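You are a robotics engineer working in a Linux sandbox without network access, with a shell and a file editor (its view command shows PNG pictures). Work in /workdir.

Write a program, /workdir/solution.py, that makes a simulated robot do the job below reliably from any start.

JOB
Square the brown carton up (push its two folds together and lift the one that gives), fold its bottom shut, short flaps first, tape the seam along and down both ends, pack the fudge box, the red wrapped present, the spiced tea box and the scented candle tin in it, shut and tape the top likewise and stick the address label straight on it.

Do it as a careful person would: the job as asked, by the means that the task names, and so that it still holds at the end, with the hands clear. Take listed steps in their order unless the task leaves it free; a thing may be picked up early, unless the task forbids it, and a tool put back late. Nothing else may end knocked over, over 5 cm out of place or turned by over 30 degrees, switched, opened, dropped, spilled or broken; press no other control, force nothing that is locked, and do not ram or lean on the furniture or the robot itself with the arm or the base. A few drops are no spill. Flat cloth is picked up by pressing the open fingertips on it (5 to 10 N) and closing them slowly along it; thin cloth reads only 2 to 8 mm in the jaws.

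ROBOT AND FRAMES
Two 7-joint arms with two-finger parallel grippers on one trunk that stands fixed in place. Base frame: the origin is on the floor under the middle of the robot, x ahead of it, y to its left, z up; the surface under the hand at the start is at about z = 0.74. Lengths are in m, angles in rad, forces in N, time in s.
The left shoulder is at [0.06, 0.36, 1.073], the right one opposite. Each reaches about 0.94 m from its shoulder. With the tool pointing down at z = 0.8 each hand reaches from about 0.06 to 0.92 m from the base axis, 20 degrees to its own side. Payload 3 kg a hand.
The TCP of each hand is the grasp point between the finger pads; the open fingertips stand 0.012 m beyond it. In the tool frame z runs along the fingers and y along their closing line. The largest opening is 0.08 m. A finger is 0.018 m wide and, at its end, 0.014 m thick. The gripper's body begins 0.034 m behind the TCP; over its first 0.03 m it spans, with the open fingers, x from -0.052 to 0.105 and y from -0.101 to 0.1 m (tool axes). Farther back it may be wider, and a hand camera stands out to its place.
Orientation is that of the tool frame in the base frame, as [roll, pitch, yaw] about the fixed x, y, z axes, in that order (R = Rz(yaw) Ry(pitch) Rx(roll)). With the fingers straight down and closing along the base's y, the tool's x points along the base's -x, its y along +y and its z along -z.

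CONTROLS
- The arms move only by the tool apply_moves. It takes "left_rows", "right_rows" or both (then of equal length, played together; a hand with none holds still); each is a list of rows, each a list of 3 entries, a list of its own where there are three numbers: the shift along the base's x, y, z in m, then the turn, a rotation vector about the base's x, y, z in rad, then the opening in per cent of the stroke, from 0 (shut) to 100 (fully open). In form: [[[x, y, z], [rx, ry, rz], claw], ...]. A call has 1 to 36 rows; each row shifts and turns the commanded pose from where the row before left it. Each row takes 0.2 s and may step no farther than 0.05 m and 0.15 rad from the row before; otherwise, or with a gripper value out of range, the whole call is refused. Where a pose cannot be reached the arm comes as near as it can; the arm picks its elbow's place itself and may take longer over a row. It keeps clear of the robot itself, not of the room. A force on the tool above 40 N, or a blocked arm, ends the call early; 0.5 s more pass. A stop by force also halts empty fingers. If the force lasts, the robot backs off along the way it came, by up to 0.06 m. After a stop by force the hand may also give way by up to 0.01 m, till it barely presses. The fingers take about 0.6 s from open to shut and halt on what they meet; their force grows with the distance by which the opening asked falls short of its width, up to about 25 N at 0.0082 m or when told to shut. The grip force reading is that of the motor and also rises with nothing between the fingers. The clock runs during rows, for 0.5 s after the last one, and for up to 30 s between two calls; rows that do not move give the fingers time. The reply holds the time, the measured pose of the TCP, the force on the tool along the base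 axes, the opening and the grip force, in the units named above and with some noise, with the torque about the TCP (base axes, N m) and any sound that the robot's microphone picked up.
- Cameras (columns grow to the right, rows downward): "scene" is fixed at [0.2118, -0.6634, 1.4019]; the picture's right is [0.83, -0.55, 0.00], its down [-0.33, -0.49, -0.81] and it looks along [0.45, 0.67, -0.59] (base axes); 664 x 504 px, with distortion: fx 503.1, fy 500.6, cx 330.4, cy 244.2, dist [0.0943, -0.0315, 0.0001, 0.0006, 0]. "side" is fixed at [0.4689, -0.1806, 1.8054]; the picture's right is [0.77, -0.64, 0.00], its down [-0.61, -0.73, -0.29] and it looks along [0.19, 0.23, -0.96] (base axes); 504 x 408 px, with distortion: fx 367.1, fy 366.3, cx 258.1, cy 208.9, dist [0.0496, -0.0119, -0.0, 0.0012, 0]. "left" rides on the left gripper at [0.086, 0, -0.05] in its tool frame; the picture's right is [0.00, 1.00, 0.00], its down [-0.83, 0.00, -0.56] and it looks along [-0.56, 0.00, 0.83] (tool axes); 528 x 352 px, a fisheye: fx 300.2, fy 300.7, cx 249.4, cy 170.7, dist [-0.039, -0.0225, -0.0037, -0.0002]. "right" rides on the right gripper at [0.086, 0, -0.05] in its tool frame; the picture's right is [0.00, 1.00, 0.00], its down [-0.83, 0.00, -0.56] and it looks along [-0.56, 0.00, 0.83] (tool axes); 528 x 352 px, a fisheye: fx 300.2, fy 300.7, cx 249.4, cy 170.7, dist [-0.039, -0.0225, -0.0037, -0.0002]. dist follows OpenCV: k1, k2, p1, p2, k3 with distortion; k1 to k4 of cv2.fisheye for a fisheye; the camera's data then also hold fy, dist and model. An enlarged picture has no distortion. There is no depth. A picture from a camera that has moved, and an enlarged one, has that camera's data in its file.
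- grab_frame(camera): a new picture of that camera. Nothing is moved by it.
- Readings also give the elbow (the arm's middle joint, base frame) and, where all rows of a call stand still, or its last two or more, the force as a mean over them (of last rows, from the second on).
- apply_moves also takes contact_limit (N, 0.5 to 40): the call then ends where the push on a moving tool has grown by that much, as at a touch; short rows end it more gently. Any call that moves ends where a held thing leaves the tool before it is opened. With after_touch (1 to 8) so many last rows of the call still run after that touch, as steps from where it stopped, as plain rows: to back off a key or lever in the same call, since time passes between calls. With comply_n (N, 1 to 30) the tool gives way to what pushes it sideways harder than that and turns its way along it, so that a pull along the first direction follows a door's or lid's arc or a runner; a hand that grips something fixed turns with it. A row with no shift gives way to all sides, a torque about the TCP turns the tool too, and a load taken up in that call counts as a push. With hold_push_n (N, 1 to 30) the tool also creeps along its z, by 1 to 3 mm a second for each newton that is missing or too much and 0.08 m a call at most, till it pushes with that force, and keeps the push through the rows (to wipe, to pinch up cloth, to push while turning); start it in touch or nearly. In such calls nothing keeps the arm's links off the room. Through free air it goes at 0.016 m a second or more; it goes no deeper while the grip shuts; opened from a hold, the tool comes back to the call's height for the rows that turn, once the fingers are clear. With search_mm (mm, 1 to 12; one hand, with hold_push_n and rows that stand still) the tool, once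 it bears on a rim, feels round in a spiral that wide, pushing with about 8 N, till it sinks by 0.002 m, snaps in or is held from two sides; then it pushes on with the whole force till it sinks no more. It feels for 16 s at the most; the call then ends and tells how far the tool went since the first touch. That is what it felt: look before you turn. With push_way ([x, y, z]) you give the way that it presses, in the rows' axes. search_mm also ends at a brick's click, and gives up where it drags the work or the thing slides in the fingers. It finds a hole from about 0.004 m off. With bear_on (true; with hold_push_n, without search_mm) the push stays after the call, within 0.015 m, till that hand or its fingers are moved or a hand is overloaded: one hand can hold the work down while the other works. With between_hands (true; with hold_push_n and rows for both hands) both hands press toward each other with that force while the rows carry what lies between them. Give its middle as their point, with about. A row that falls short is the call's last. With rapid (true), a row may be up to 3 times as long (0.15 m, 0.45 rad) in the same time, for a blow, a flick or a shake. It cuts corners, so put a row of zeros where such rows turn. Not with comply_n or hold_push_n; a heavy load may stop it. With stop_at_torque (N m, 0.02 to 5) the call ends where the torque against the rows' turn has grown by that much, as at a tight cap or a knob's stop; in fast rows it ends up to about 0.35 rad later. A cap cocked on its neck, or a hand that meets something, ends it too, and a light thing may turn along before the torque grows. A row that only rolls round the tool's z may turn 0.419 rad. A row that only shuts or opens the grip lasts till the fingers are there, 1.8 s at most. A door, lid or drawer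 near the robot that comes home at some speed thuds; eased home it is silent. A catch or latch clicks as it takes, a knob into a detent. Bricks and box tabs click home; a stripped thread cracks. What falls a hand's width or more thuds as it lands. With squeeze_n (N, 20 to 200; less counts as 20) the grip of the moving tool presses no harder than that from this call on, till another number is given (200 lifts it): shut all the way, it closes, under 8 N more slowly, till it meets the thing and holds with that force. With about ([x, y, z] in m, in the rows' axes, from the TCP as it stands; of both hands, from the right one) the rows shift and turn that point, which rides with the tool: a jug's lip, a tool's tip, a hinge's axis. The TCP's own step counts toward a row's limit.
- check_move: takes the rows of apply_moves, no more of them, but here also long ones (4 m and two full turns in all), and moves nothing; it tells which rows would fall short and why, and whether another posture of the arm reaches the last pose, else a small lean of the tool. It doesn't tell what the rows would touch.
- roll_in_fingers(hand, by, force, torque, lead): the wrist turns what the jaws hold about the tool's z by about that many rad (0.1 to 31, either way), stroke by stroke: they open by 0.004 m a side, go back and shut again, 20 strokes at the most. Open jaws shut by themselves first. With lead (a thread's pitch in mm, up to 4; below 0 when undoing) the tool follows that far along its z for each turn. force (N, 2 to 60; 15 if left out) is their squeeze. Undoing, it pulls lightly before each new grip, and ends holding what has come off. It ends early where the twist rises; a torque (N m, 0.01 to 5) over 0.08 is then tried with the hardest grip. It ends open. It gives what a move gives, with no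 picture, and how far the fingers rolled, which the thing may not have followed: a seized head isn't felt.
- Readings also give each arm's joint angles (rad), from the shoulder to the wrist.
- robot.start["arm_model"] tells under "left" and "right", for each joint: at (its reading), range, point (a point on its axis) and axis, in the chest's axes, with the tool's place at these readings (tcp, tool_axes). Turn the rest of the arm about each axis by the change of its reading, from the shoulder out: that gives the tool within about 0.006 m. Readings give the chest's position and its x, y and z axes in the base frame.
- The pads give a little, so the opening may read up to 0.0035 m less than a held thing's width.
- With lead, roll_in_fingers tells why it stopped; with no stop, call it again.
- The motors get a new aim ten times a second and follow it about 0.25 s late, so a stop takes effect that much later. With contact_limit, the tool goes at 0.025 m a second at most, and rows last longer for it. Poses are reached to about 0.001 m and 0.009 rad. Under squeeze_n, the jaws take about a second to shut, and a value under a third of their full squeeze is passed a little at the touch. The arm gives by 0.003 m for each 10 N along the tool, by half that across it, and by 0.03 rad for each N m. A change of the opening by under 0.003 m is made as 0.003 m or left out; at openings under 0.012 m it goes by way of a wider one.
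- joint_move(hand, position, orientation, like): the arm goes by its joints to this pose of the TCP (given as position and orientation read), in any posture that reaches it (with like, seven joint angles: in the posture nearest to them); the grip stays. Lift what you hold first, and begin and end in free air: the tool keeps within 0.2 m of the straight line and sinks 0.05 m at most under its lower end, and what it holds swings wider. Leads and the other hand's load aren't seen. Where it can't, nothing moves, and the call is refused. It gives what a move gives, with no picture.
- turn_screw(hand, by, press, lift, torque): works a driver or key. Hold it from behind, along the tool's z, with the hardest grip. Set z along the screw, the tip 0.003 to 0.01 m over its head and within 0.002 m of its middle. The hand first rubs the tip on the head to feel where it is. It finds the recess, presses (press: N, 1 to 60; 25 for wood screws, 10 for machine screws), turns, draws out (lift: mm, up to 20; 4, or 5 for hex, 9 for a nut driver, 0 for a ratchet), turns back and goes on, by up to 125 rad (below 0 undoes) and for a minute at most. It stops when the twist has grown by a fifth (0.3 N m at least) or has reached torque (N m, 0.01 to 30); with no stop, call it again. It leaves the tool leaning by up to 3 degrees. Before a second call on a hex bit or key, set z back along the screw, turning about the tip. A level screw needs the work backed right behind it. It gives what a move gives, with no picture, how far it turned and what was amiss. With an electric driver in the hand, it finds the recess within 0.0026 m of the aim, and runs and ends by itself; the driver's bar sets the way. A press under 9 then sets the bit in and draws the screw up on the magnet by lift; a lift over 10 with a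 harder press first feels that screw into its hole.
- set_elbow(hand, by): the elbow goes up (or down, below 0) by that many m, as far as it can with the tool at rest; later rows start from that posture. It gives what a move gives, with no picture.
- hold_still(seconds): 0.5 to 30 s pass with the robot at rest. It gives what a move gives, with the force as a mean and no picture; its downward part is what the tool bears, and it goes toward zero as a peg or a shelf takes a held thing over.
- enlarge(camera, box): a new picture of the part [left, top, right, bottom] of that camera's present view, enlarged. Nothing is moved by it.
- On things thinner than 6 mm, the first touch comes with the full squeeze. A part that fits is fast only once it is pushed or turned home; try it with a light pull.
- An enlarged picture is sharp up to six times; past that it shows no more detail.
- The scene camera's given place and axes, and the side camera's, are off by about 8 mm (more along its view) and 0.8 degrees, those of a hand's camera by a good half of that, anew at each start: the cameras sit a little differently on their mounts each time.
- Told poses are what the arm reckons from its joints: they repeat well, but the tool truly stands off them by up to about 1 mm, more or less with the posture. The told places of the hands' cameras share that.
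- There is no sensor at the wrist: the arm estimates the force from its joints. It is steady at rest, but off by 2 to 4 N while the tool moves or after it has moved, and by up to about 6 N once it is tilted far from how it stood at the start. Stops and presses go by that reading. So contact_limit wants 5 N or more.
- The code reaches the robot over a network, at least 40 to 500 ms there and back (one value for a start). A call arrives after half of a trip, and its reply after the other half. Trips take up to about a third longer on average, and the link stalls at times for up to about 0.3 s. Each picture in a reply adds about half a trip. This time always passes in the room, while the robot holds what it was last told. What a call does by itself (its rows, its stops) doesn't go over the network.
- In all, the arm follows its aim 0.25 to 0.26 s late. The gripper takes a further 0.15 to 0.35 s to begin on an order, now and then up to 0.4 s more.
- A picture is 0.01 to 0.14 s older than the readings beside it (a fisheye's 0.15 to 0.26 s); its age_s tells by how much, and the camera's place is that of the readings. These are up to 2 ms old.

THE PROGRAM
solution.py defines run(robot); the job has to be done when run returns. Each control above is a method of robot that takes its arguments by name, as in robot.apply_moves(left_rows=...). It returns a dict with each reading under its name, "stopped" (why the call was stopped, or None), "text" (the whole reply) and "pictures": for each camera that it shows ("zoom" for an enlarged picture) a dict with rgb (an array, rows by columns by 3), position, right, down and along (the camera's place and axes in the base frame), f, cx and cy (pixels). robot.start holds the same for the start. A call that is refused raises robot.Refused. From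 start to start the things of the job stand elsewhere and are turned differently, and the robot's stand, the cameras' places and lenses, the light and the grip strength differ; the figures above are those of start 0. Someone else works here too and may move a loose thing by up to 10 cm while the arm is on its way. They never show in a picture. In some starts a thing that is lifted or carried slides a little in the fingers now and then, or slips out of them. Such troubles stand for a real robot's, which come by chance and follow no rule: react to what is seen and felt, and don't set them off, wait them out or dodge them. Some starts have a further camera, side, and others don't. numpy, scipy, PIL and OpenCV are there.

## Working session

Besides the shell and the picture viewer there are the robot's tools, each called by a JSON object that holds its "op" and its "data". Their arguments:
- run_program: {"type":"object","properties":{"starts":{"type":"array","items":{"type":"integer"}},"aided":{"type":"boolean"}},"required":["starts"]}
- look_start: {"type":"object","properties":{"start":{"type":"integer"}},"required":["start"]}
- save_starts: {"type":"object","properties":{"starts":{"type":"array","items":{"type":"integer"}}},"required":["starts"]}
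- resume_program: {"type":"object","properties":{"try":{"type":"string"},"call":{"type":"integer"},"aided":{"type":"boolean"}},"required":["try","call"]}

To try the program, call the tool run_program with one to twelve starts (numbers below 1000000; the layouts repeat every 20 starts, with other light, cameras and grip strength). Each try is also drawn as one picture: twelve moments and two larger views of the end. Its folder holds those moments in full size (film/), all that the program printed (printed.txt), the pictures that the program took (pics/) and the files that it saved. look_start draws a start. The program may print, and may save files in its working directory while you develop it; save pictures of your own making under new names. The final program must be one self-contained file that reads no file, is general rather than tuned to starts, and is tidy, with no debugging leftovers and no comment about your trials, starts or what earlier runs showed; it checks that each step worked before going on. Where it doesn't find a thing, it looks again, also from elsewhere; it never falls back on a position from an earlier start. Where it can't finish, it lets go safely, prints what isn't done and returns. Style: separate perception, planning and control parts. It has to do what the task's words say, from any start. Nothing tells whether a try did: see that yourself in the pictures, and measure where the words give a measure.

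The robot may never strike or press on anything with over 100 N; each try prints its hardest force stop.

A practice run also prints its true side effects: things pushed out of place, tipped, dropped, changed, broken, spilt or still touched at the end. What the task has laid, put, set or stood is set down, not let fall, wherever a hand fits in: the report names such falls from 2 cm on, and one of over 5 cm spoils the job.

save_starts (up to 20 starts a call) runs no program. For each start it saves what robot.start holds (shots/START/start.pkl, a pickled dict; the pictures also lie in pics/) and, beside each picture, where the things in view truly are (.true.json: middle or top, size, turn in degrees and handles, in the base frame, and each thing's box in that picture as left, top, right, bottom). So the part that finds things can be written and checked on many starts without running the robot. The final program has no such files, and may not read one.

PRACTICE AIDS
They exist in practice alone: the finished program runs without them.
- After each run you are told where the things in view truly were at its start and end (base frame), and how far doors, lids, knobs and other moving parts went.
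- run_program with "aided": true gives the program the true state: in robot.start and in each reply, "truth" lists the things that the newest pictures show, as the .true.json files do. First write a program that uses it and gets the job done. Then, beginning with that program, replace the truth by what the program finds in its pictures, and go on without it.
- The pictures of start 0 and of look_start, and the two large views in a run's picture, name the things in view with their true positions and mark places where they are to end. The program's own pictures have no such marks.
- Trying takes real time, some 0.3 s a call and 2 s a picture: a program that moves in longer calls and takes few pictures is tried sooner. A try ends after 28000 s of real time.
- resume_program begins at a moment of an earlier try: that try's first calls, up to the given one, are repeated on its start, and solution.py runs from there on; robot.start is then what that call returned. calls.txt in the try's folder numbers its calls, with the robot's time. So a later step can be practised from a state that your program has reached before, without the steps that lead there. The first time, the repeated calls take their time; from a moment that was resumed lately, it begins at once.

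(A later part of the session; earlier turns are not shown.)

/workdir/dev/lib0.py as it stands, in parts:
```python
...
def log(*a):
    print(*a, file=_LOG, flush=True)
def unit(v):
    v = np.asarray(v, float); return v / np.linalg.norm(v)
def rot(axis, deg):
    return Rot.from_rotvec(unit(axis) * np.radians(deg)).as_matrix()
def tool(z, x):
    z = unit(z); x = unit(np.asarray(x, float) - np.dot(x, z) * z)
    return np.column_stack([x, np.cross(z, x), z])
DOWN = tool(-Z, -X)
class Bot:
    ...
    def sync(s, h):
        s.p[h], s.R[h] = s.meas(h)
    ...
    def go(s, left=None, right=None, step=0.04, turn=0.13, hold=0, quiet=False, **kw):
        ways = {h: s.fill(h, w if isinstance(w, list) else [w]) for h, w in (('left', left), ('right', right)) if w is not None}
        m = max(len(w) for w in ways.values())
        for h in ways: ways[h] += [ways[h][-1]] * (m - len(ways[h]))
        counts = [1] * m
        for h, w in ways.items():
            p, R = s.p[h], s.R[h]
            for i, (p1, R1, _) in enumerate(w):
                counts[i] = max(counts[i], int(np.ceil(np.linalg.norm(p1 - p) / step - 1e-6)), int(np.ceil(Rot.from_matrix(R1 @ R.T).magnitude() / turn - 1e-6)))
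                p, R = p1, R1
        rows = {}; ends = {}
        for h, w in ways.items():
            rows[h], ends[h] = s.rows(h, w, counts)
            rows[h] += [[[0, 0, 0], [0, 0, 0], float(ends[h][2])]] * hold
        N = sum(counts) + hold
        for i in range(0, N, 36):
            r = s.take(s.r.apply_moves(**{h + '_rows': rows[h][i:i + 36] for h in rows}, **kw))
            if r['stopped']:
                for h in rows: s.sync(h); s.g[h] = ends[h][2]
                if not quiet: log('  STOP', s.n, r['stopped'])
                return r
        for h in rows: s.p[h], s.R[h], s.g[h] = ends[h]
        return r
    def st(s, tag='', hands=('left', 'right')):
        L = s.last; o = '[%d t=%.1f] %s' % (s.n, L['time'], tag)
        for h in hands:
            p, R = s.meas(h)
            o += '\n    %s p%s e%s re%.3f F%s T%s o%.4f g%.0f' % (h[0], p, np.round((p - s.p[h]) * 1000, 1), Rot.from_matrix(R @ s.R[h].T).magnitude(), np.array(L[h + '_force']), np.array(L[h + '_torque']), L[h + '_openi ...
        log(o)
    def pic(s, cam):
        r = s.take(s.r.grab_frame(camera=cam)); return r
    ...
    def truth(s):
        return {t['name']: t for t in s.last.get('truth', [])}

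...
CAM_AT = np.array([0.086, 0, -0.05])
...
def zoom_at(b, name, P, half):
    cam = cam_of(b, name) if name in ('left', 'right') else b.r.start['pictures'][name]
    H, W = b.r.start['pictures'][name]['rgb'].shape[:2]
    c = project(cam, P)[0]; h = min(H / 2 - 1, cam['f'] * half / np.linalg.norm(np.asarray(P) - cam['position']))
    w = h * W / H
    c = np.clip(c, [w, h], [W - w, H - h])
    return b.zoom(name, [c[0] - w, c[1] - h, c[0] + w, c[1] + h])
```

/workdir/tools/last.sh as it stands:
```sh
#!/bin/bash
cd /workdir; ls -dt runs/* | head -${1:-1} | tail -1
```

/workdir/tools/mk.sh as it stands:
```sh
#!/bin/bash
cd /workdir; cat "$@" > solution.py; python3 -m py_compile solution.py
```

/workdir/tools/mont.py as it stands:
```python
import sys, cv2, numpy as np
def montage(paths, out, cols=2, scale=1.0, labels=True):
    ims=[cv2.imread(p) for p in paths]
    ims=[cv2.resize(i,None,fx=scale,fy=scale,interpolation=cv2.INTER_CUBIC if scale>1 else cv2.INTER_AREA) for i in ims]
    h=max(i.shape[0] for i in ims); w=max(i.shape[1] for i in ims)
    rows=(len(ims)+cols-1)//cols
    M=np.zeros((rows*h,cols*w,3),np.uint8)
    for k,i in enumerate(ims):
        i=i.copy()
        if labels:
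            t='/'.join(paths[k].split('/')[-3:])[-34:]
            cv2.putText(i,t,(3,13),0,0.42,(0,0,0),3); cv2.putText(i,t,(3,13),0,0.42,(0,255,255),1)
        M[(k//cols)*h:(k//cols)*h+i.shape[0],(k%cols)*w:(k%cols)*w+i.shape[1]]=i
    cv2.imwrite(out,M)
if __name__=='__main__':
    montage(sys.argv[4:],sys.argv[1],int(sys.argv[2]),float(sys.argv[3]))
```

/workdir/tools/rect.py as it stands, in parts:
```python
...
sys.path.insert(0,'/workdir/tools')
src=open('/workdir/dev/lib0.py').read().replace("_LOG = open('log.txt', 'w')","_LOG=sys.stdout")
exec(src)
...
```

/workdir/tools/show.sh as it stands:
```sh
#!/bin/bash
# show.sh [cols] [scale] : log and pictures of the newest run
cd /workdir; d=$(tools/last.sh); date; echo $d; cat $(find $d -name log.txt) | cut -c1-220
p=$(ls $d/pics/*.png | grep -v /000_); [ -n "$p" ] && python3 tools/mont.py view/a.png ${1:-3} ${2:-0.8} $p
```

View /workdir/view/b.png

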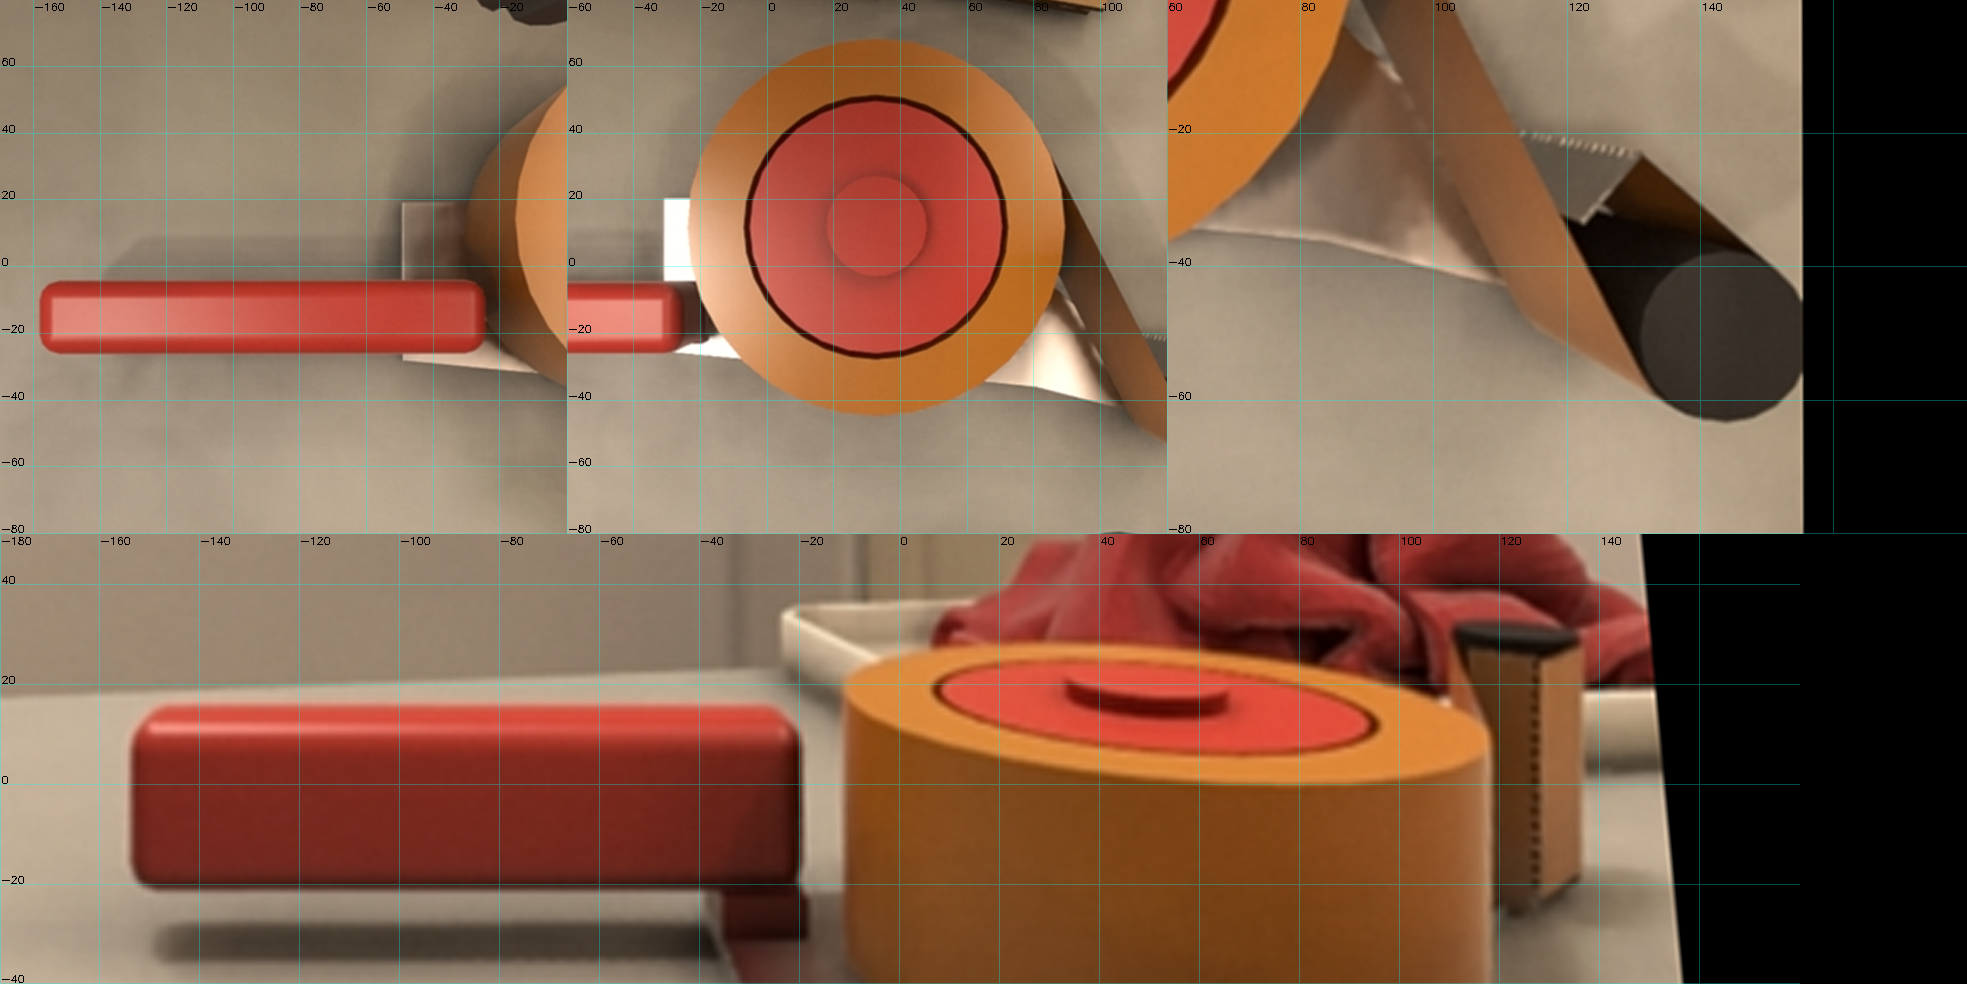

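```bash
cd /workdir; python3 - <<'EOF'
s=open('dev/lib0.py').read()
s=s.replace("""            if r['stopped']:
                for h in rows: s.sync(h); s.g[h] = ends[h][2]""","""            extra = [l for l in r['text'].split('\\n') if not l.startswith(('time', 'left_', 'right_', 'chest', 'left joints', 'right joints'))]
            if extra and not r['stopped']: log('  NOTE', s.n, extra)
            if r['stopped'] or any('short' in l for l in extra):
                for h in rows: s.sync(h); s.g[h] = ends[h][2]""")
s+='''
def thing(b, name):
    t = b.truth().get(name)
    return t and (t['centre'], t['yaw'], t['tilt'])
GRIP = np.array([-0.042, -0.017, 0]); ROLLER = np.array([0.141, -0.050, 0])
def gun_hand(c, Rg):
    return (np.asarray(c) + Rg @ (GRIP - ROLLER), Rg @ DOWN)
def names(b): log('   ', [(t['name'], t.get('centre'), t.get('size')) for t in b.last.get('truth', []) if 'tape' in t['name']])
'''
open('dev/lib0.py','w').write(s)
EOF
cat > dev/e8.py <<'EOF'
def run(robot):
    b = Bot(robot)
    G=np.array([0.649,-0.42,0.769]); Rg=rot(Z,10)
    p=G+Rg@GRIP
    b.go(right=(p+[0,0,0.1],Rg@DOWN,50), left=([0.63,0.03,0.80],tool(-Z,Y),60))
    b.go(right=(p,),step=0.025); b.go(right=(None,None,0),hold=3); b.st('grip',['right'])
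    b.go(right=(p+[0,0,0.15],),step=0.02,hold=3); b.st('lift',['right']); b.pic('right'); log(thing(b,'red tape gun'))
    b.go(left=([0.63,0.03,0.755],),step=0.01)
    up=lambda a: rot(Y,a)@rot(X,90)
    b.go(right=gun_hand([0.72,-0.2,0.85],up(50)),hold=3); b.st('upright'); b.pic('right'); log(thing(b,'red tape gun'),b.last['right_joint angles'])
    b.go(right=gun_hand([0.72,-0.2,0.78],up(50)))
    b.go(right=gun_hand([0.72,-0.2,0.74],up(50)),step=0.003,contact_limit=5); b.st('touch',['right'])
    c=b.p['right']-up(50)@(GRIP-ROLLER); log(c)
    c=c-[0,0,0.004]
    b.go(right=gun_hand(c,up(50)),hold=3); b.st('press',['right']); b.pic('right'); log(thing(b,'red tape gun'))
    for k in range(4):
        c=c-[0.03,0,0]
        b.go(right=gun_hand(c,up(50)),step=0.006); b.st('drag',['right']); log(thing(b,'red tape gun'), thing(b,'brown carton'))
    b.pic('right'); b.pic('scene'); zoom_at(b,'side',c,0.15); names(b)
EOF
tools/mk.sh dev/lib0.py dev/e8.py
```

```text
(no output)
```

{"op": "run_program", "data": {"starts": [9], "aided": true}}

```text
start 9: the program ran to its end; ended at 36 s after 19 calls; force stops 0; side effects: parcel left is still touched; tape gun is still touched; picture: runs/012_start9/film.png
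truly, at the start (base frame, m): brown carton middle [0.624, -0.055, 0.742], turned -90.0 degrees; fudge box middle [0.627, 0.199, 0.761], turned -2.0 degrees; brown carton inside top [0.579, -0.055, 0.818], turned -90.0 degrees; red wrapped present middle [0.529, 0.293, 0.763], turned 0.0 degrees; spiced tea box middle [0.629, 0.291, 0.765], turned 3.0 degrees; scented candle tin middle [0.529, 0.199, 0.764], turned -90.0 degrees; address label middle [0.753, 0.21, 0.815], turned -90.0 degrees; brown carton back wall middle [0.624, -0.205, 0.751], turned to 178.0 degrees (shut 90.0, open 0.0); brown carton back top flap middle [0.713, -0.205, 0.751], turned to 0.0 degrees (shut 90.0, open 0.0); brown carton right wall middle [0.624, -0.24, 0.744], turned to 2.0 degrees (shut 90.0, open 0.0); brown carton right top flap middle [0.709, -0.24, 0.744], turned to -0.0 degrees (shut 90.0, open 0.0); plywood mat middle [0.579, 0.245, 0.743], turned -90.0 degrees; brown carton back bottom flap middle [0.535, -0.205, 0.751], turned to 0.0 degrees (shut 90.0, open 0.0); brown carton right bottom flap middle [0.539, -0.24, 0.744], turned to -0.0 degrees (shut 90.0, open 0.0); brown carton front top flap middle [0.713, -0.055, 0.742], turned to 0.0 degrees (shut 90.0, open 0.0); brown carton left wall middle [0.624, -0.02, 0.748], turned to 2.0 degrees (shut 90.0, open 0.0)
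truly, at the end (base frame, m): brown carton middle [0.625, -0.055, 0.742], turned -90.0 degrees; fudge box middle [0.627, 0.199, 0.761], turned -2.0 degrees; brown carton inside top [0.58, -0.055, 0.819], turned -90.0 degrees; red wrapped present middle [0.529, 0.293, 0.763], turned 0.0 degrees; spiced tea box middle [0.629, 0.291, 0.765], turned 3.0 degrees; scented candle tin middle [0.529, 0.199, 0.764], turned -90.0 degrees; address label middle [0.753, 0.21, 0.815], turned -90.0 degrees; brown carton left wall middle [0.625, -0.02, 0.748], turned to 2.0 degrees (shut 90.0, open 0.0); red tape gun middle [0.549, -0.2, 0.904], turned 0.0 degrees; brown carton left top flap middle [0.71, -0.02, 0.748], turned to 0.0 degrees (shut 90.0, open 0.0); brown carton left bottom flap middle [0.54, -0.02, 0.748], turned to 0.0 degrees (shut 90.0, open 0.0); brown carton front top flap middle [0.713, -0.055, 0.742], turned to 0.0 degrees (shut 90.0, open 0.0); brown carton front bottom flap middle [0.536, -0.055, 0.742], turned to 0.0 degrees (shut 90.0, open 0.0); brown carton back bottom flap middle [0.536, -0.205, 0.751], turned to 0.0 degrees (shut 90.0, open 0.0); brown carton right bottom flap middle [0.539, -0.24, 0.744], turned to -0.0 degrees (shut 90.0, open 0.0); brown carton back wall middle [0.624, -0.205, 0.751], turned to 178.0 degrees (shut 90.0, open 0.0)
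truly, parts that move: brown carton back wall turns from 90 (shut) to 0 (open) degrees: 178 at the start, 178 to 178 on the way, 178 at the end; brown carton back top flap turns from 90 (shut) to 0 (open) degrees: 0 at the start, 0 to 0.5 on the way, 0.5 at the end; brown carton right wall turns from 90 (shut) to 0 (open) degrees: 2 at the start, 2 to 2 on the way, 2 at the end; brown carton right top flap turns from 90 (shut) to 0 (open) degrees: -0 at the start, -0 to -0 on the way, -0 at the end; brown carton back bottom flap turns from 90 (shut) to 0 (open) degrees: 0 at the start, 0 to 0 on the way, 0 at the end; brown carton right bottom flap turns from 90 (shut) to 0 (open) degrees: -0 at the start, -0 to -0 on the way, -0 at the end; brown carton front top flap turns from 90 (shut) to 0 (open) degrees: 0 at the start, 0 to 0 on the way, 0 at the end; brown carton left wall turns from 90 (shut) to 0 (open) degrees: 2 at the start, 2 to 2 on the way, 2 at the end
```

```bash
cd /workdir; tools/show.sh 3 0.9
```

```text
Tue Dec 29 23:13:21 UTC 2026
runs/012_start9
[3 t=7.3] grip
    r p[ 0.6104 -0.4441  0.7691] e[-0.2 -0.1  0.1] re0.004 F[-3.9 -1.4  3.1] T[ 0.01 -0.8  -0.01] o0.0220 g33
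[4 t=10.6] lift
    r p[ 0.61   -0.4449  0.9195] e[-0.6 -0.9  0.5] re0.003 F[-0.7 -1.1 -2.8] T[ 0.    0.23 -0.02] o0.0220 g33
([0.649, -0.42, 0.92], 10.0, 0)
[7 t=17.9] upright
    l p[0.6311 0.0286 0.76  ] e[ 1.1 -1.4  5. ] re0.008 F[ 1.3  0.  10.6] T[ 0.09  0.47 -0.1 ] o0.0482 g1
    r p[ 0.6271 -0.1997  1.0129] e[-0.5  0.3  1.5] re0.004 F[-3.1 -2.8 -3. ] T[-0.21  0.38 -0.32] o0.0220 g33
([0.668, -0.2, 0.992], 0.0, 90) [-0.307, 0.442, 0.239, 2.028, 1.438, 1.55, -0.012]
  STOP 10 stopped in row 8 (right hand): the force on the tool changed by as much as was asked; the commanded pose now lies on the row's line, as far along as the tool got
[10 t=22.8] touch
    r p[ 0.6269 -0.2002  0.9255] e[0. 0. 0.] re0.000 F[-3.2 -1.9  2. ] T[-0.4   0.34 -0.4 ] o0.0220 g33
[ 0.7193 -0.2002  0.7641]
[11 t=24.6] press
    r p[ 0.6275 -0.1996  0.9243] e[0.6 0.6 2.8] re0.016 F[-2.3 -2.7  6.5] T[-0.31 -0.27 -0.31] o0.0218 g33
([0.668, -0.2, 0.904], 0.0, 90)
[13 t=27.2] drag
    r p[ 0.5973 -0.1997  0.9241] e[0.4 0.5 2.6] re0.019 F[-1.2  0.9  3.5] T[ 0.14 -0.41 -0.3 ] o0.0218 g33
([0.638, -0.2, 0.904], 0.0, 90) ([0.625, -0.055, 0.742], -90.0, 0)
[14 t=29.3] drag
    r p[ 0.568  -0.1996  0.9244] e[1.1 0.6 2.9] re0.019 F[-2.6 -1.   6.4] T[-0.11 -0.27 -0.37] o0.0218 g33
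([0.609, -0.199, 0.904], 0.0, 90) ([0.625, -0.055, 0.742], -90.0, 0)
[15 t=31.4] drag
    r p[ 0.5374 -0.1998  0.9236] e[0.5 0.4 2.1] re0.026 F[-2.9 -2.   6.7] T[-0.12 -0.38 -0.38] o0.0218 g33
([0.579, -0.2, 0.904], 0.0, 90) ([0.625, -0.055, 0.742], -90.0, 0)
[16 t=33.4] drag
    r p[ 0.5084 -0.1999  0.9236] e[1.5 0.3 2.1] re0.028 F[-2.7 -1.3  5.7] T[-0.09 -0.48 -0.43] o0.0218 g32
([0.55, -0.2, 0.904], 0.0, 90) ([0.625, -0.055, 0.742], -90.0, 0)
    [('red tape gun', [0.549, -0.2, 0.904], [0.307, 0.125, 0.058])]
```

View /workdir/view/a.png

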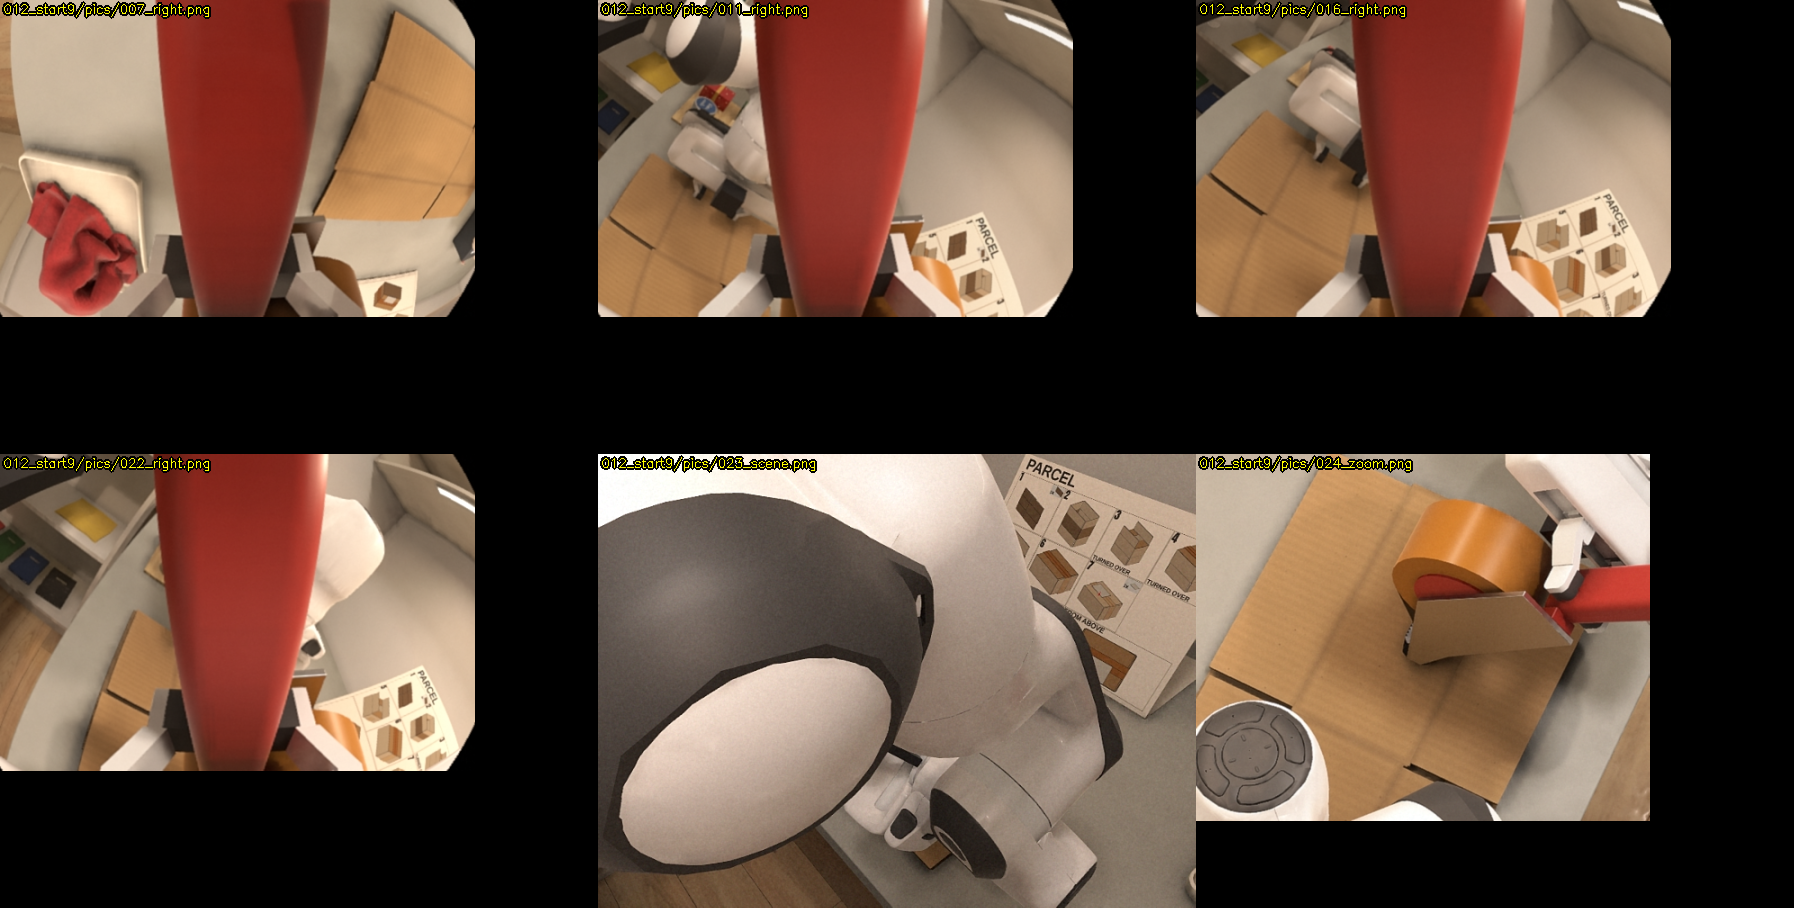

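```bash
cd /workdir; cat >> dev/lib0.py <<'EOF'
def look_pose(eye, target):
    a = unit(np.asarray(target, float) - eye); h = unit([a[0], a[1], 0]); r = np.cross(Z, h)
    d = np.cross(a, r)
    R = np.column_stack([-0.8264 * d - 0.5632 * a, r, -0.5632 * d + 0.8264 * a])
    return np.asarray(eye) - R @ CAM_AT, R
up = lambda a: rot(Y, a) @ rot(X, 90)
EOF
cat > dev/e9.py <<'EOF'
def run(robot):
    b = Bot(robot)
    b.g['right']=0
    c=b.p['right']-up(50)@(GRIP-ROLLER); log(c)
    b.go(right=gun_hand(c+[0,0,0.04],up(50)), left=(b.p['left']+[0,0,0.1],))
    b.go(left=look_pose([0.74,0.06,0.92],[0.66,-0.2,0.76])+(100,))
    b.pic('left')
    for a,y,press in ((90,-0.15,0.006),(125,-0.21,0.005),(25,-0.27,0.008)):
        b.go(right=gun_hand([0.67,y,0.80],up(a)))
        b.go(right=gun_hand([0.67,y,0.765],up(a)),step=0.01)
        c=np.array([0.67,y,0.765-press])
        b.go(right=gun_hand(c,up(a)),step=0.003,hold=4); b.st('press %d'%a,['right'])
        zoom_at(b,'left',c,0.06)
        c=c-[0.07,0,0]
        b.go(right=gun_hand(c,up(a)),step=0.006); b.st('drag',['right']); log(thing(b,'red tape gun'), thing(b,'brown carton'))
        zoom_at(b,'left',c+[0.03,0,0],0.08)
        b.go(right=gun_hand(c+[0,0,0.03],up(a)),step=0.006); b.st('lift',['right']);  log(thing(b,'brown carton'))
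EOF
tools/mk.sh dev/lib0.py dev/e9.py; tail -5 runs/012_start9/calls.txt
```

```text
15 31.4 s apply_moves
16 33.4 s apply_moves
17 34.0 s grab_frame
18 34.7 s grab_frame
19 35.4 s enlarge
```

{"op": "resume_program", "data": {"try": "012_start9", "call": 7, "aided": true}}

```text
start 9: the program crashed; ended at 29 s after 6 calls; force stops 0; side effects: tape gun is still touched; picture: runs/013_start9/film.png
truly, at the start (base frame, m): brown carton middle [0.624, -0.055, 0.742], turned -90.0 degrees; fudge box middle [0.627, 0.199, 0.761], turned -2.0 degrees; brown carton inside top [0.579, -0.055, 0.818], turned -90.0 degrees; red wrapped present middle [0.529, 0.293, 0.763], turned 0.0 degrees; spiced tea box middle [0.629, 0.291, 0.765], turned 3.0 degrees; scented candle tin middle [0.529, 0.199, 0.764], turned -90.0 degrees; address label middle [0.753, 0.21, 0.815], turned -90.0 degrees; brown carton back wall middle [0.624, -0.205, 0.751], turned to 178.0 degrees (shut 90.0, open 0.0); brown carton back top flap middle [0.713, -0.205, 0.751], turned to 0.0 degrees (shut 90.0, open 0.0); brown carton right wall middle [0.624, -0.24, 0.744], turned to 2.0 degrees (shut 90.0, open 0.0); brown carton right top flap middle [0.709, -0.24, 0.744], turned to -0.0 degrees (shut 90.0, open 0.0); plywood mat middle [0.579, 0.245, 0.743], turned -90.0 degrees; brown carton back bottom flap middle [0.535, -0.205, 0.751], turned to 0.0 degrees (shut 90.0, open 0.0); brown carton right bottom flap middle [0.539, -0.24, 0.744], turned to -0.0 degrees (shut 90.0, open 0.0); brown carton front top flap middle [0.713, -0.055, 0.742], turned to 0.0 degrees (shut 90.0, open 0.0); brown carton left wall middle [0.624, -0.02, 0.748], turned to 2.0 degrees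 (shut 90.0, open 0.0)
truly, at the end (base frame, m): brown carton middle [0.624, -0.055, 0.742], turned -90.0 degrees; fudge box middle [0.627, 0.199, 0.761], turned -2.0 degrees; brown carton inside top [0.58, -0.055, 0.819], turned -90.0 degrees; red wrapped present middle [0.529, 0.293, 0.763], turned 0.0 degrees; spiced tea box middle [0.629, 0.291, 0.765], turned 3.0 degrees; scented candle tin middle [0.529, 0.199, 0.764], turned -90.0 degrees; address label middle [0.753, 0.21, 0.815], turned -90.0 degrees; red tape gun middle [0.721, -0.15, 0.906], turned 178.0 degrees; brown carton left top flap middle [0.709, -0.02, 0.748], turned to 0.0 degrees (shut 90.0, open 0.0); brown carton front top flap middle [0.713, -0.055, 0.742], turned to 0.1 degrees (shut 90.0, open 0.0); brown carton left wall middle [0.624, -0.02, 0.748], turned to 2.0 degrees (shut 90.0, open 0.0); brown carton back top flap middle [0.713, -0.205, 0.751], turned to 0.0 degrees (shut 90.0, open 0.0); brown carton back wall middle [0.624, -0.205, 0.751], turned to 178.0 degrees (shut 90.0, open 0.0); brown carton right top flap middle [0.709, -0.24, 0.744], turned to -0.0 degrees (shut 90.0, open 0.0); brown carton left bottom flap middle [0.539, -0.02, 0.748], turned to 0.0 degrees (shut 90.0, open 0.0); brown carton right wall middle [0.624, -0.24, 0.744], turned to 2.0 degrees (shut 90.0, open 0.0)
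truly, parts that move: brown carton back wall turns from 90 (shut) to 0 (open) degrees: 178 at the start, 178 to 178 on the way, 178 at the end; brown carton back top flap turns from 90 (shut) to 0 (open) degrees: 0 at the start, 0 to 0 on the way, 0 at the end; brown carton right wall turns from 90 (shut) to 0 (open) degrees: 2 at the start, 2 to 2 on the way, 2 at the end; brown carton right top flap turns from 90 (shut) to 0 (open) degrees: -0 at the start, -0 to -0 on the way, -0 at the end; brown carton back bottom flap turns from 90 (shut) to 0 (open) degrees: 0 at the start, 0 to 0 on the way, 0 at the end; brown carton right bottom flap turns from 90 (shut) to 0 (open) degrees: -0 at the start, -0 to -0 on the way, -0 at the end; brown carton front top flap turns from 90 (shut) to 0 (open) degrees: 0 at the start, 0 to 0.1 on the way, 0.1 at the end; brown carton left wall turns from 90 (shut) to 0 (open) degrees: 2 at the start, 2 to 2 on the way, 2 at the end
Traceback (most recent call last):
  File "solution.py", line 142, in run
    zoom_at(b,'left',c,0.06)
    ~~~~~~~^^^^^^^^^^^^^^^^^
  File "solution.py", line 110, in zoom_at
    cam = cam_of(b, name) if name in ('left', 'right') else b.r.start['pictures'][name]
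          ~~~~~~^^^^^^^^^
  File "solution.py", line 108, in cam_of
    return dict(position=p + R @ CAM_AT, right=R @ Y, down=R @ unit([-0.8264, 0, -0.5632]), along=R @ unit([-0.5632, 0, 0.8264]), **{k: b.r.start['pictures'][h][k] for k in ('f', 'fy', 'cx', 'cy', 'dist', 'model')})
                                                                                                                                        ~~~~~~~~~~~~~~~~~~~~~^^^
KeyError: 'left'
```

```bash
cd /workdir; tools/show.sh 4 0.85
```

```text
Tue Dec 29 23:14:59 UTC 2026
runs/013_start9
[ 0.7195 -0.1999  0.8512]
[6 t=28.9] press 90
    r p[ 0.7034 -0.1498  0.9483] e[0.4 0.2 6.3] re0.005 F[-2.7  1.8 15.9] T[-0.46  0.67 -0.42] o0.0220 g33
```

View /workdir/view/a.png

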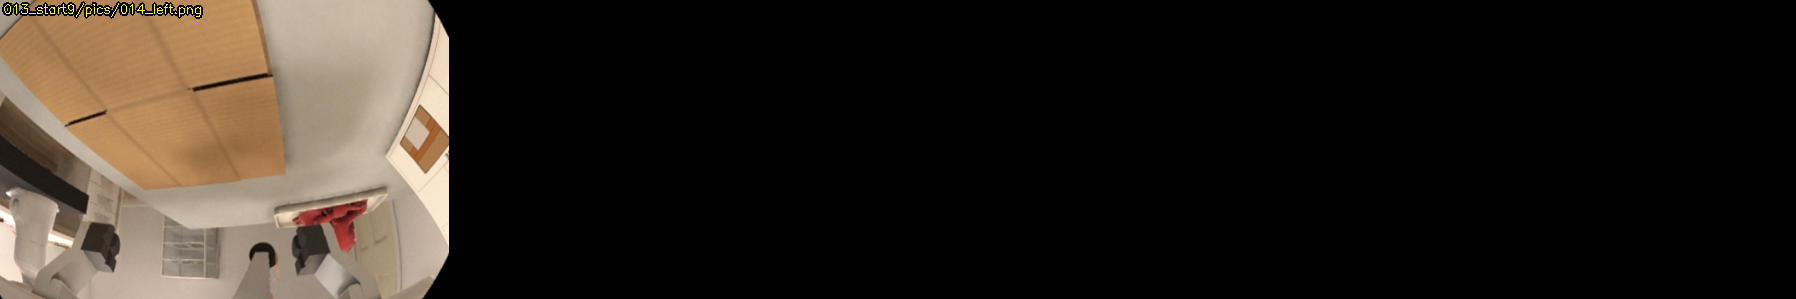

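```bash
cd /workdir; ls; ls dev tools runs; cat dev/lib0.py
```

```text
__pycache__
dev
pics
runs
shots
solution.py
start0
tools
view
dev:
e1.py
e2.py
e3.py
e4.py
e5.py
e6.py
e7.py
e8.py
e9.py
lib0.py

runs:
002_start0
003_start9
004_start9
005_start9
006_start9
007_start9
008_start9
009_start9
010_start9
011_start9
012_start9
013_start9

tools:
last.sh
mk.sh
mont.py
rect.py
show.sh
import time, json, pickle
import numpy as np, cv2
from scipy.spatial.transform import Rotation as Rot
np.set_printoptions(precision=4, suppress=True, linewidth=170)
X, Y, Z = np.eye(3)
_LOG = open('log.txt', 'w')
def log(*a):
    print(*a, file=_LOG, flush=True)
def unit(v):
    v = np.asarray(v, float); return v / np.linalg.norm(v)
def rot(axis, deg):
    return Rot.from_rotvec(unit(axis) * np.radians(deg)).as_matrix()
def tool(z, x):
    z = unit(z); x = unit(np.asarray(x, float) - np.dot(x, z) * z)
    return np.column_stack([x, np.cross(z, x), z])
DOWN = tool(-Z, -X)

class Bot:
    def __init__(s, robot):
        s.r = robot; s.last = robot.start; s.p = {}; s.R = {}; s.g = {}
        for h in ('left', 'right'):
            s.sync(h); s.g[h] = min(100, robot.start[h + '_opening'] / 0.08 * 100)
        s.n = 0
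    def meas(s, h):
        return np.array(s.last[h + '_position'], float), Rot.from_euler('xyz', s.last[h + '_orientation']).as_matrix()
    def sync(s, h):
        s.p[h], s.R[h] = s.meas(h)
    def take(s, r):
        s.last = {**s.last, **r}; s.n += 1; return r
    def rows(s, h, way, counts):
        p, R, g = s.p[h], s.R[h], s.g[h]; out = []
        for (p1, R1, g1), n in zip(way, counts):
            dp = (p1 - p) / n; dr = Rot.from_matrix(R1 @ R.T).as_rotvec() / n
            for k in range(n): out.append([dp.tolist(), dr.tolist(), float(g1)])
            p, R, g = p1, R1, g1
        return out, (p, R, g)
    def fill(s, h, way):
        p, R, g = s.p[h], s.R[h], s.g[h]; out = []
        for w in way:
            w = tuple(w) + (None,) * (3 - len(w))
            p = p if w[0] is None else np.asarray(w[0], float); R = R if w[1] is None else w[1]; g = g if w[2] is None else w[2]
            out.append((p, R, g))
        return out
    def go(s, left=None, right=None, step=0.04, turn=0.13, hold=0, quiet=False, **kw):
        ways = {h: s.fill(h, w if isinstance(w, list) else [w]) for h, w in (('left', left), ('right', right)) if w is not None}
        m = max(len(w) for w in ways.values())
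        for h in ways: ways[h] += [ways[h][-1]] * (m - len(ways[h]))
        counts = [1] * m
        for h, w in ways.items():
            p, R = s.p[h], s.R[h]
            for i, (p1, R1, _) in enumerate(w):
                counts[i] = max(counts[i], int(np.ceil(np.linalg.norm(p1 - p) / step - 1e-6)), int(np.ceil(Rot.from_matrix(R1 @ R.T).magnitude() / turn - 1e-6)))
                p, R = p1, R1
        rows = {}; ends = {}
        for h, w in ways.items():
            rows[h], ends[h] = s.rows(h, w, counts)
            rows[h] += [[[0, 0, 0], [0, 0, 0], float(ends[h][2])]] * hold
        N = sum(counts) + hold
        for i in range(0, N, 36):
            r = s.take(s.r.apply_moves(**{h + '_rows': rows[h][i:i + 36] for h in rows}, **kw))
            extra = [l for l in r['text'].split('\n') if not l.startswith(('time', 'left_', 'right_', 'chest', 'left joints', 'right joints'))]
            if extra and not r['stopped']: log('  NOTE', s.n, extra)
            if r['stopped'] or any('short' in l for l in extra):
                for h in rows: s.sync(h); s.g[h] = ends[h][2]
                if not quiet: log('  STOP', s.n, r['stopped'])
                return r
        for h in rows: s.p[h], s.R[h], s.g[h] = ends[h]
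        return r
    def st(s, tag='', hands=('left', 'right')):
        L = s.last; o = '[%d t=%.1f] %s' % (s.n, L['time'], tag)
        for h in hands:
            p, R = s.meas(h)
            o += '\n    %s p%s e%s re%.3f F%s T%s o%.4f g%.0f' % (h[0], p, np.round((p - s.p[h]) * 1000, 1), Rot.from_matrix(R @ s.R[h].T).magnitude(), np.array(L[h + '_force']), np.array(L[h + '_torque']), L[h + '_opening'], L[h + '_grip_force'])
        log(o)
    def pic(s, cam):
        r = s.take(s.r.grab_frame(camera=cam)); return r
    def zoom(s, cam, box):
        return s.take(s.r.enlarge(camera=cam, box=[int(b) for b in box]))
    def truth(s):
        return {t['name']: t for t in s.last.get('truth', [])}

def project(cam, P):
    P = np.atleast_2d(P) - np.asarray(cam['position'])
    x, y, z = P @ np.asarray(cam['right']), P @ np.asarray(cam['down']), P @ np.asarray(cam['along'])
    fx = cam['f']; fy = cam.get('fy', fx); model = cam.get('model')
    if model == 'fisheye':
        r = np.hypot(x, y) + 1e-12; t = np.arctan2(r, z); k = cam['dist']
        d = t * (1 + k[0] * t**2 + k[1] * t**4 + k[2] * t**6 + k[3] * t**8); u, v = x / r * d, y / r * d
    else:
        u, v = x / z, y / z
        if model:
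            k1, k2, p1, p2, k3 = cam['dist']; r2 = u * u + v * v; f = 1 + k1 * r2 + k2 * r2**2 + k3 * r2**3
            u, v = u * f + 2 * p1 * u * v + p2 * (r2 + 2 * u * u), v * f + p1 * (r2 + 2 * v * v) + 2 * p2 * u * v
    return np.stack([fx * u + cam['cx'], fy * v + cam['cy']], -1)

def carton_state(b):
    T = b.truth(); o = []
    c = T.get('brown carton')
    if c: o.append('C%s yaw%s tilt%s' % (c['centre'], c['yaw'], c['tilt']))
    for n, t in T.items():
        if n.startswith('brown carton ') and 'now' in t:
            o.append('%s=%.1f' % (''.join(w[0] for w in n.split()[2:-1]) + ('W' if n.endswith('wall') else ''), t['now']))
    log('    ' + ' '.join(o[:1] + sorted(o[1:])))

CAM_AT = np.array([0.086, 0, -0.05])
def cam_of(b, h):
    p, R = b.meas(h)
    return dict(position=p + R @ CAM_AT, right=R @ Y, down=R @ unit([-0.8264, 0, -0.5632]), along=R @ unit([-0.5632, 0, 0.8264]), **{k: b.r.start['pictures'][h][k] for k in ('f', 'fy', 'cx', 'cy', 'dist', 'model')})
def zoom_at(b, name, P, half):
    cam = cam_of(b, name) if name in ('left', 'right') else b.r.start['pictures'][name]
    H, W = b.r.start['pictures'][name]['rgb'].shape[:2]
    c = project(cam, P)[0]; h = min(H / 2 - 1, cam['f'] * half / np.linalg.norm(np.asarray(P) - cam['position']))
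    w = h * W / H
    c = np.clip(c, [w, h], [W - w, H - h])
    return b.zoom(name, [c[0] - w, c[1] - h, c[0] + w, c[1] + h])

def thing(b, name):
    t = b.truth().get(name)
    return t and (t['centre'], t['yaw'], t['tilt'])
GRIP = np.array([-0.042, -0.017, 0]); ROLLER = np.array([0.141, -0.050, 0])
def gun_hand(c, Rg):
    return (np.asarray(c) + Rg @ (GRIP - ROLLER), Rg @ DOWN)
def names(b): log('   ', [(t['name'], t.get('centre'), t.get('size')) for t in b.last.get('truth', []) if 'tape' in t['name']])
def look_pose(eye, target):
    a = unit(np.asarray(target, float) - eye); h = unit([a[0], a[1], 0]); r = np.cross(Z, h)
    d = np.cross(a, r)
    R = np.column_stack([-0.8264 * d - 0.5632 * a, r, -0.5632 * d + 0.8264 * a])
    return np.asarray(eye) - R @ CAM_AT, R
up = lambda a: rot(Y, a) @ rot(X, 90)
```

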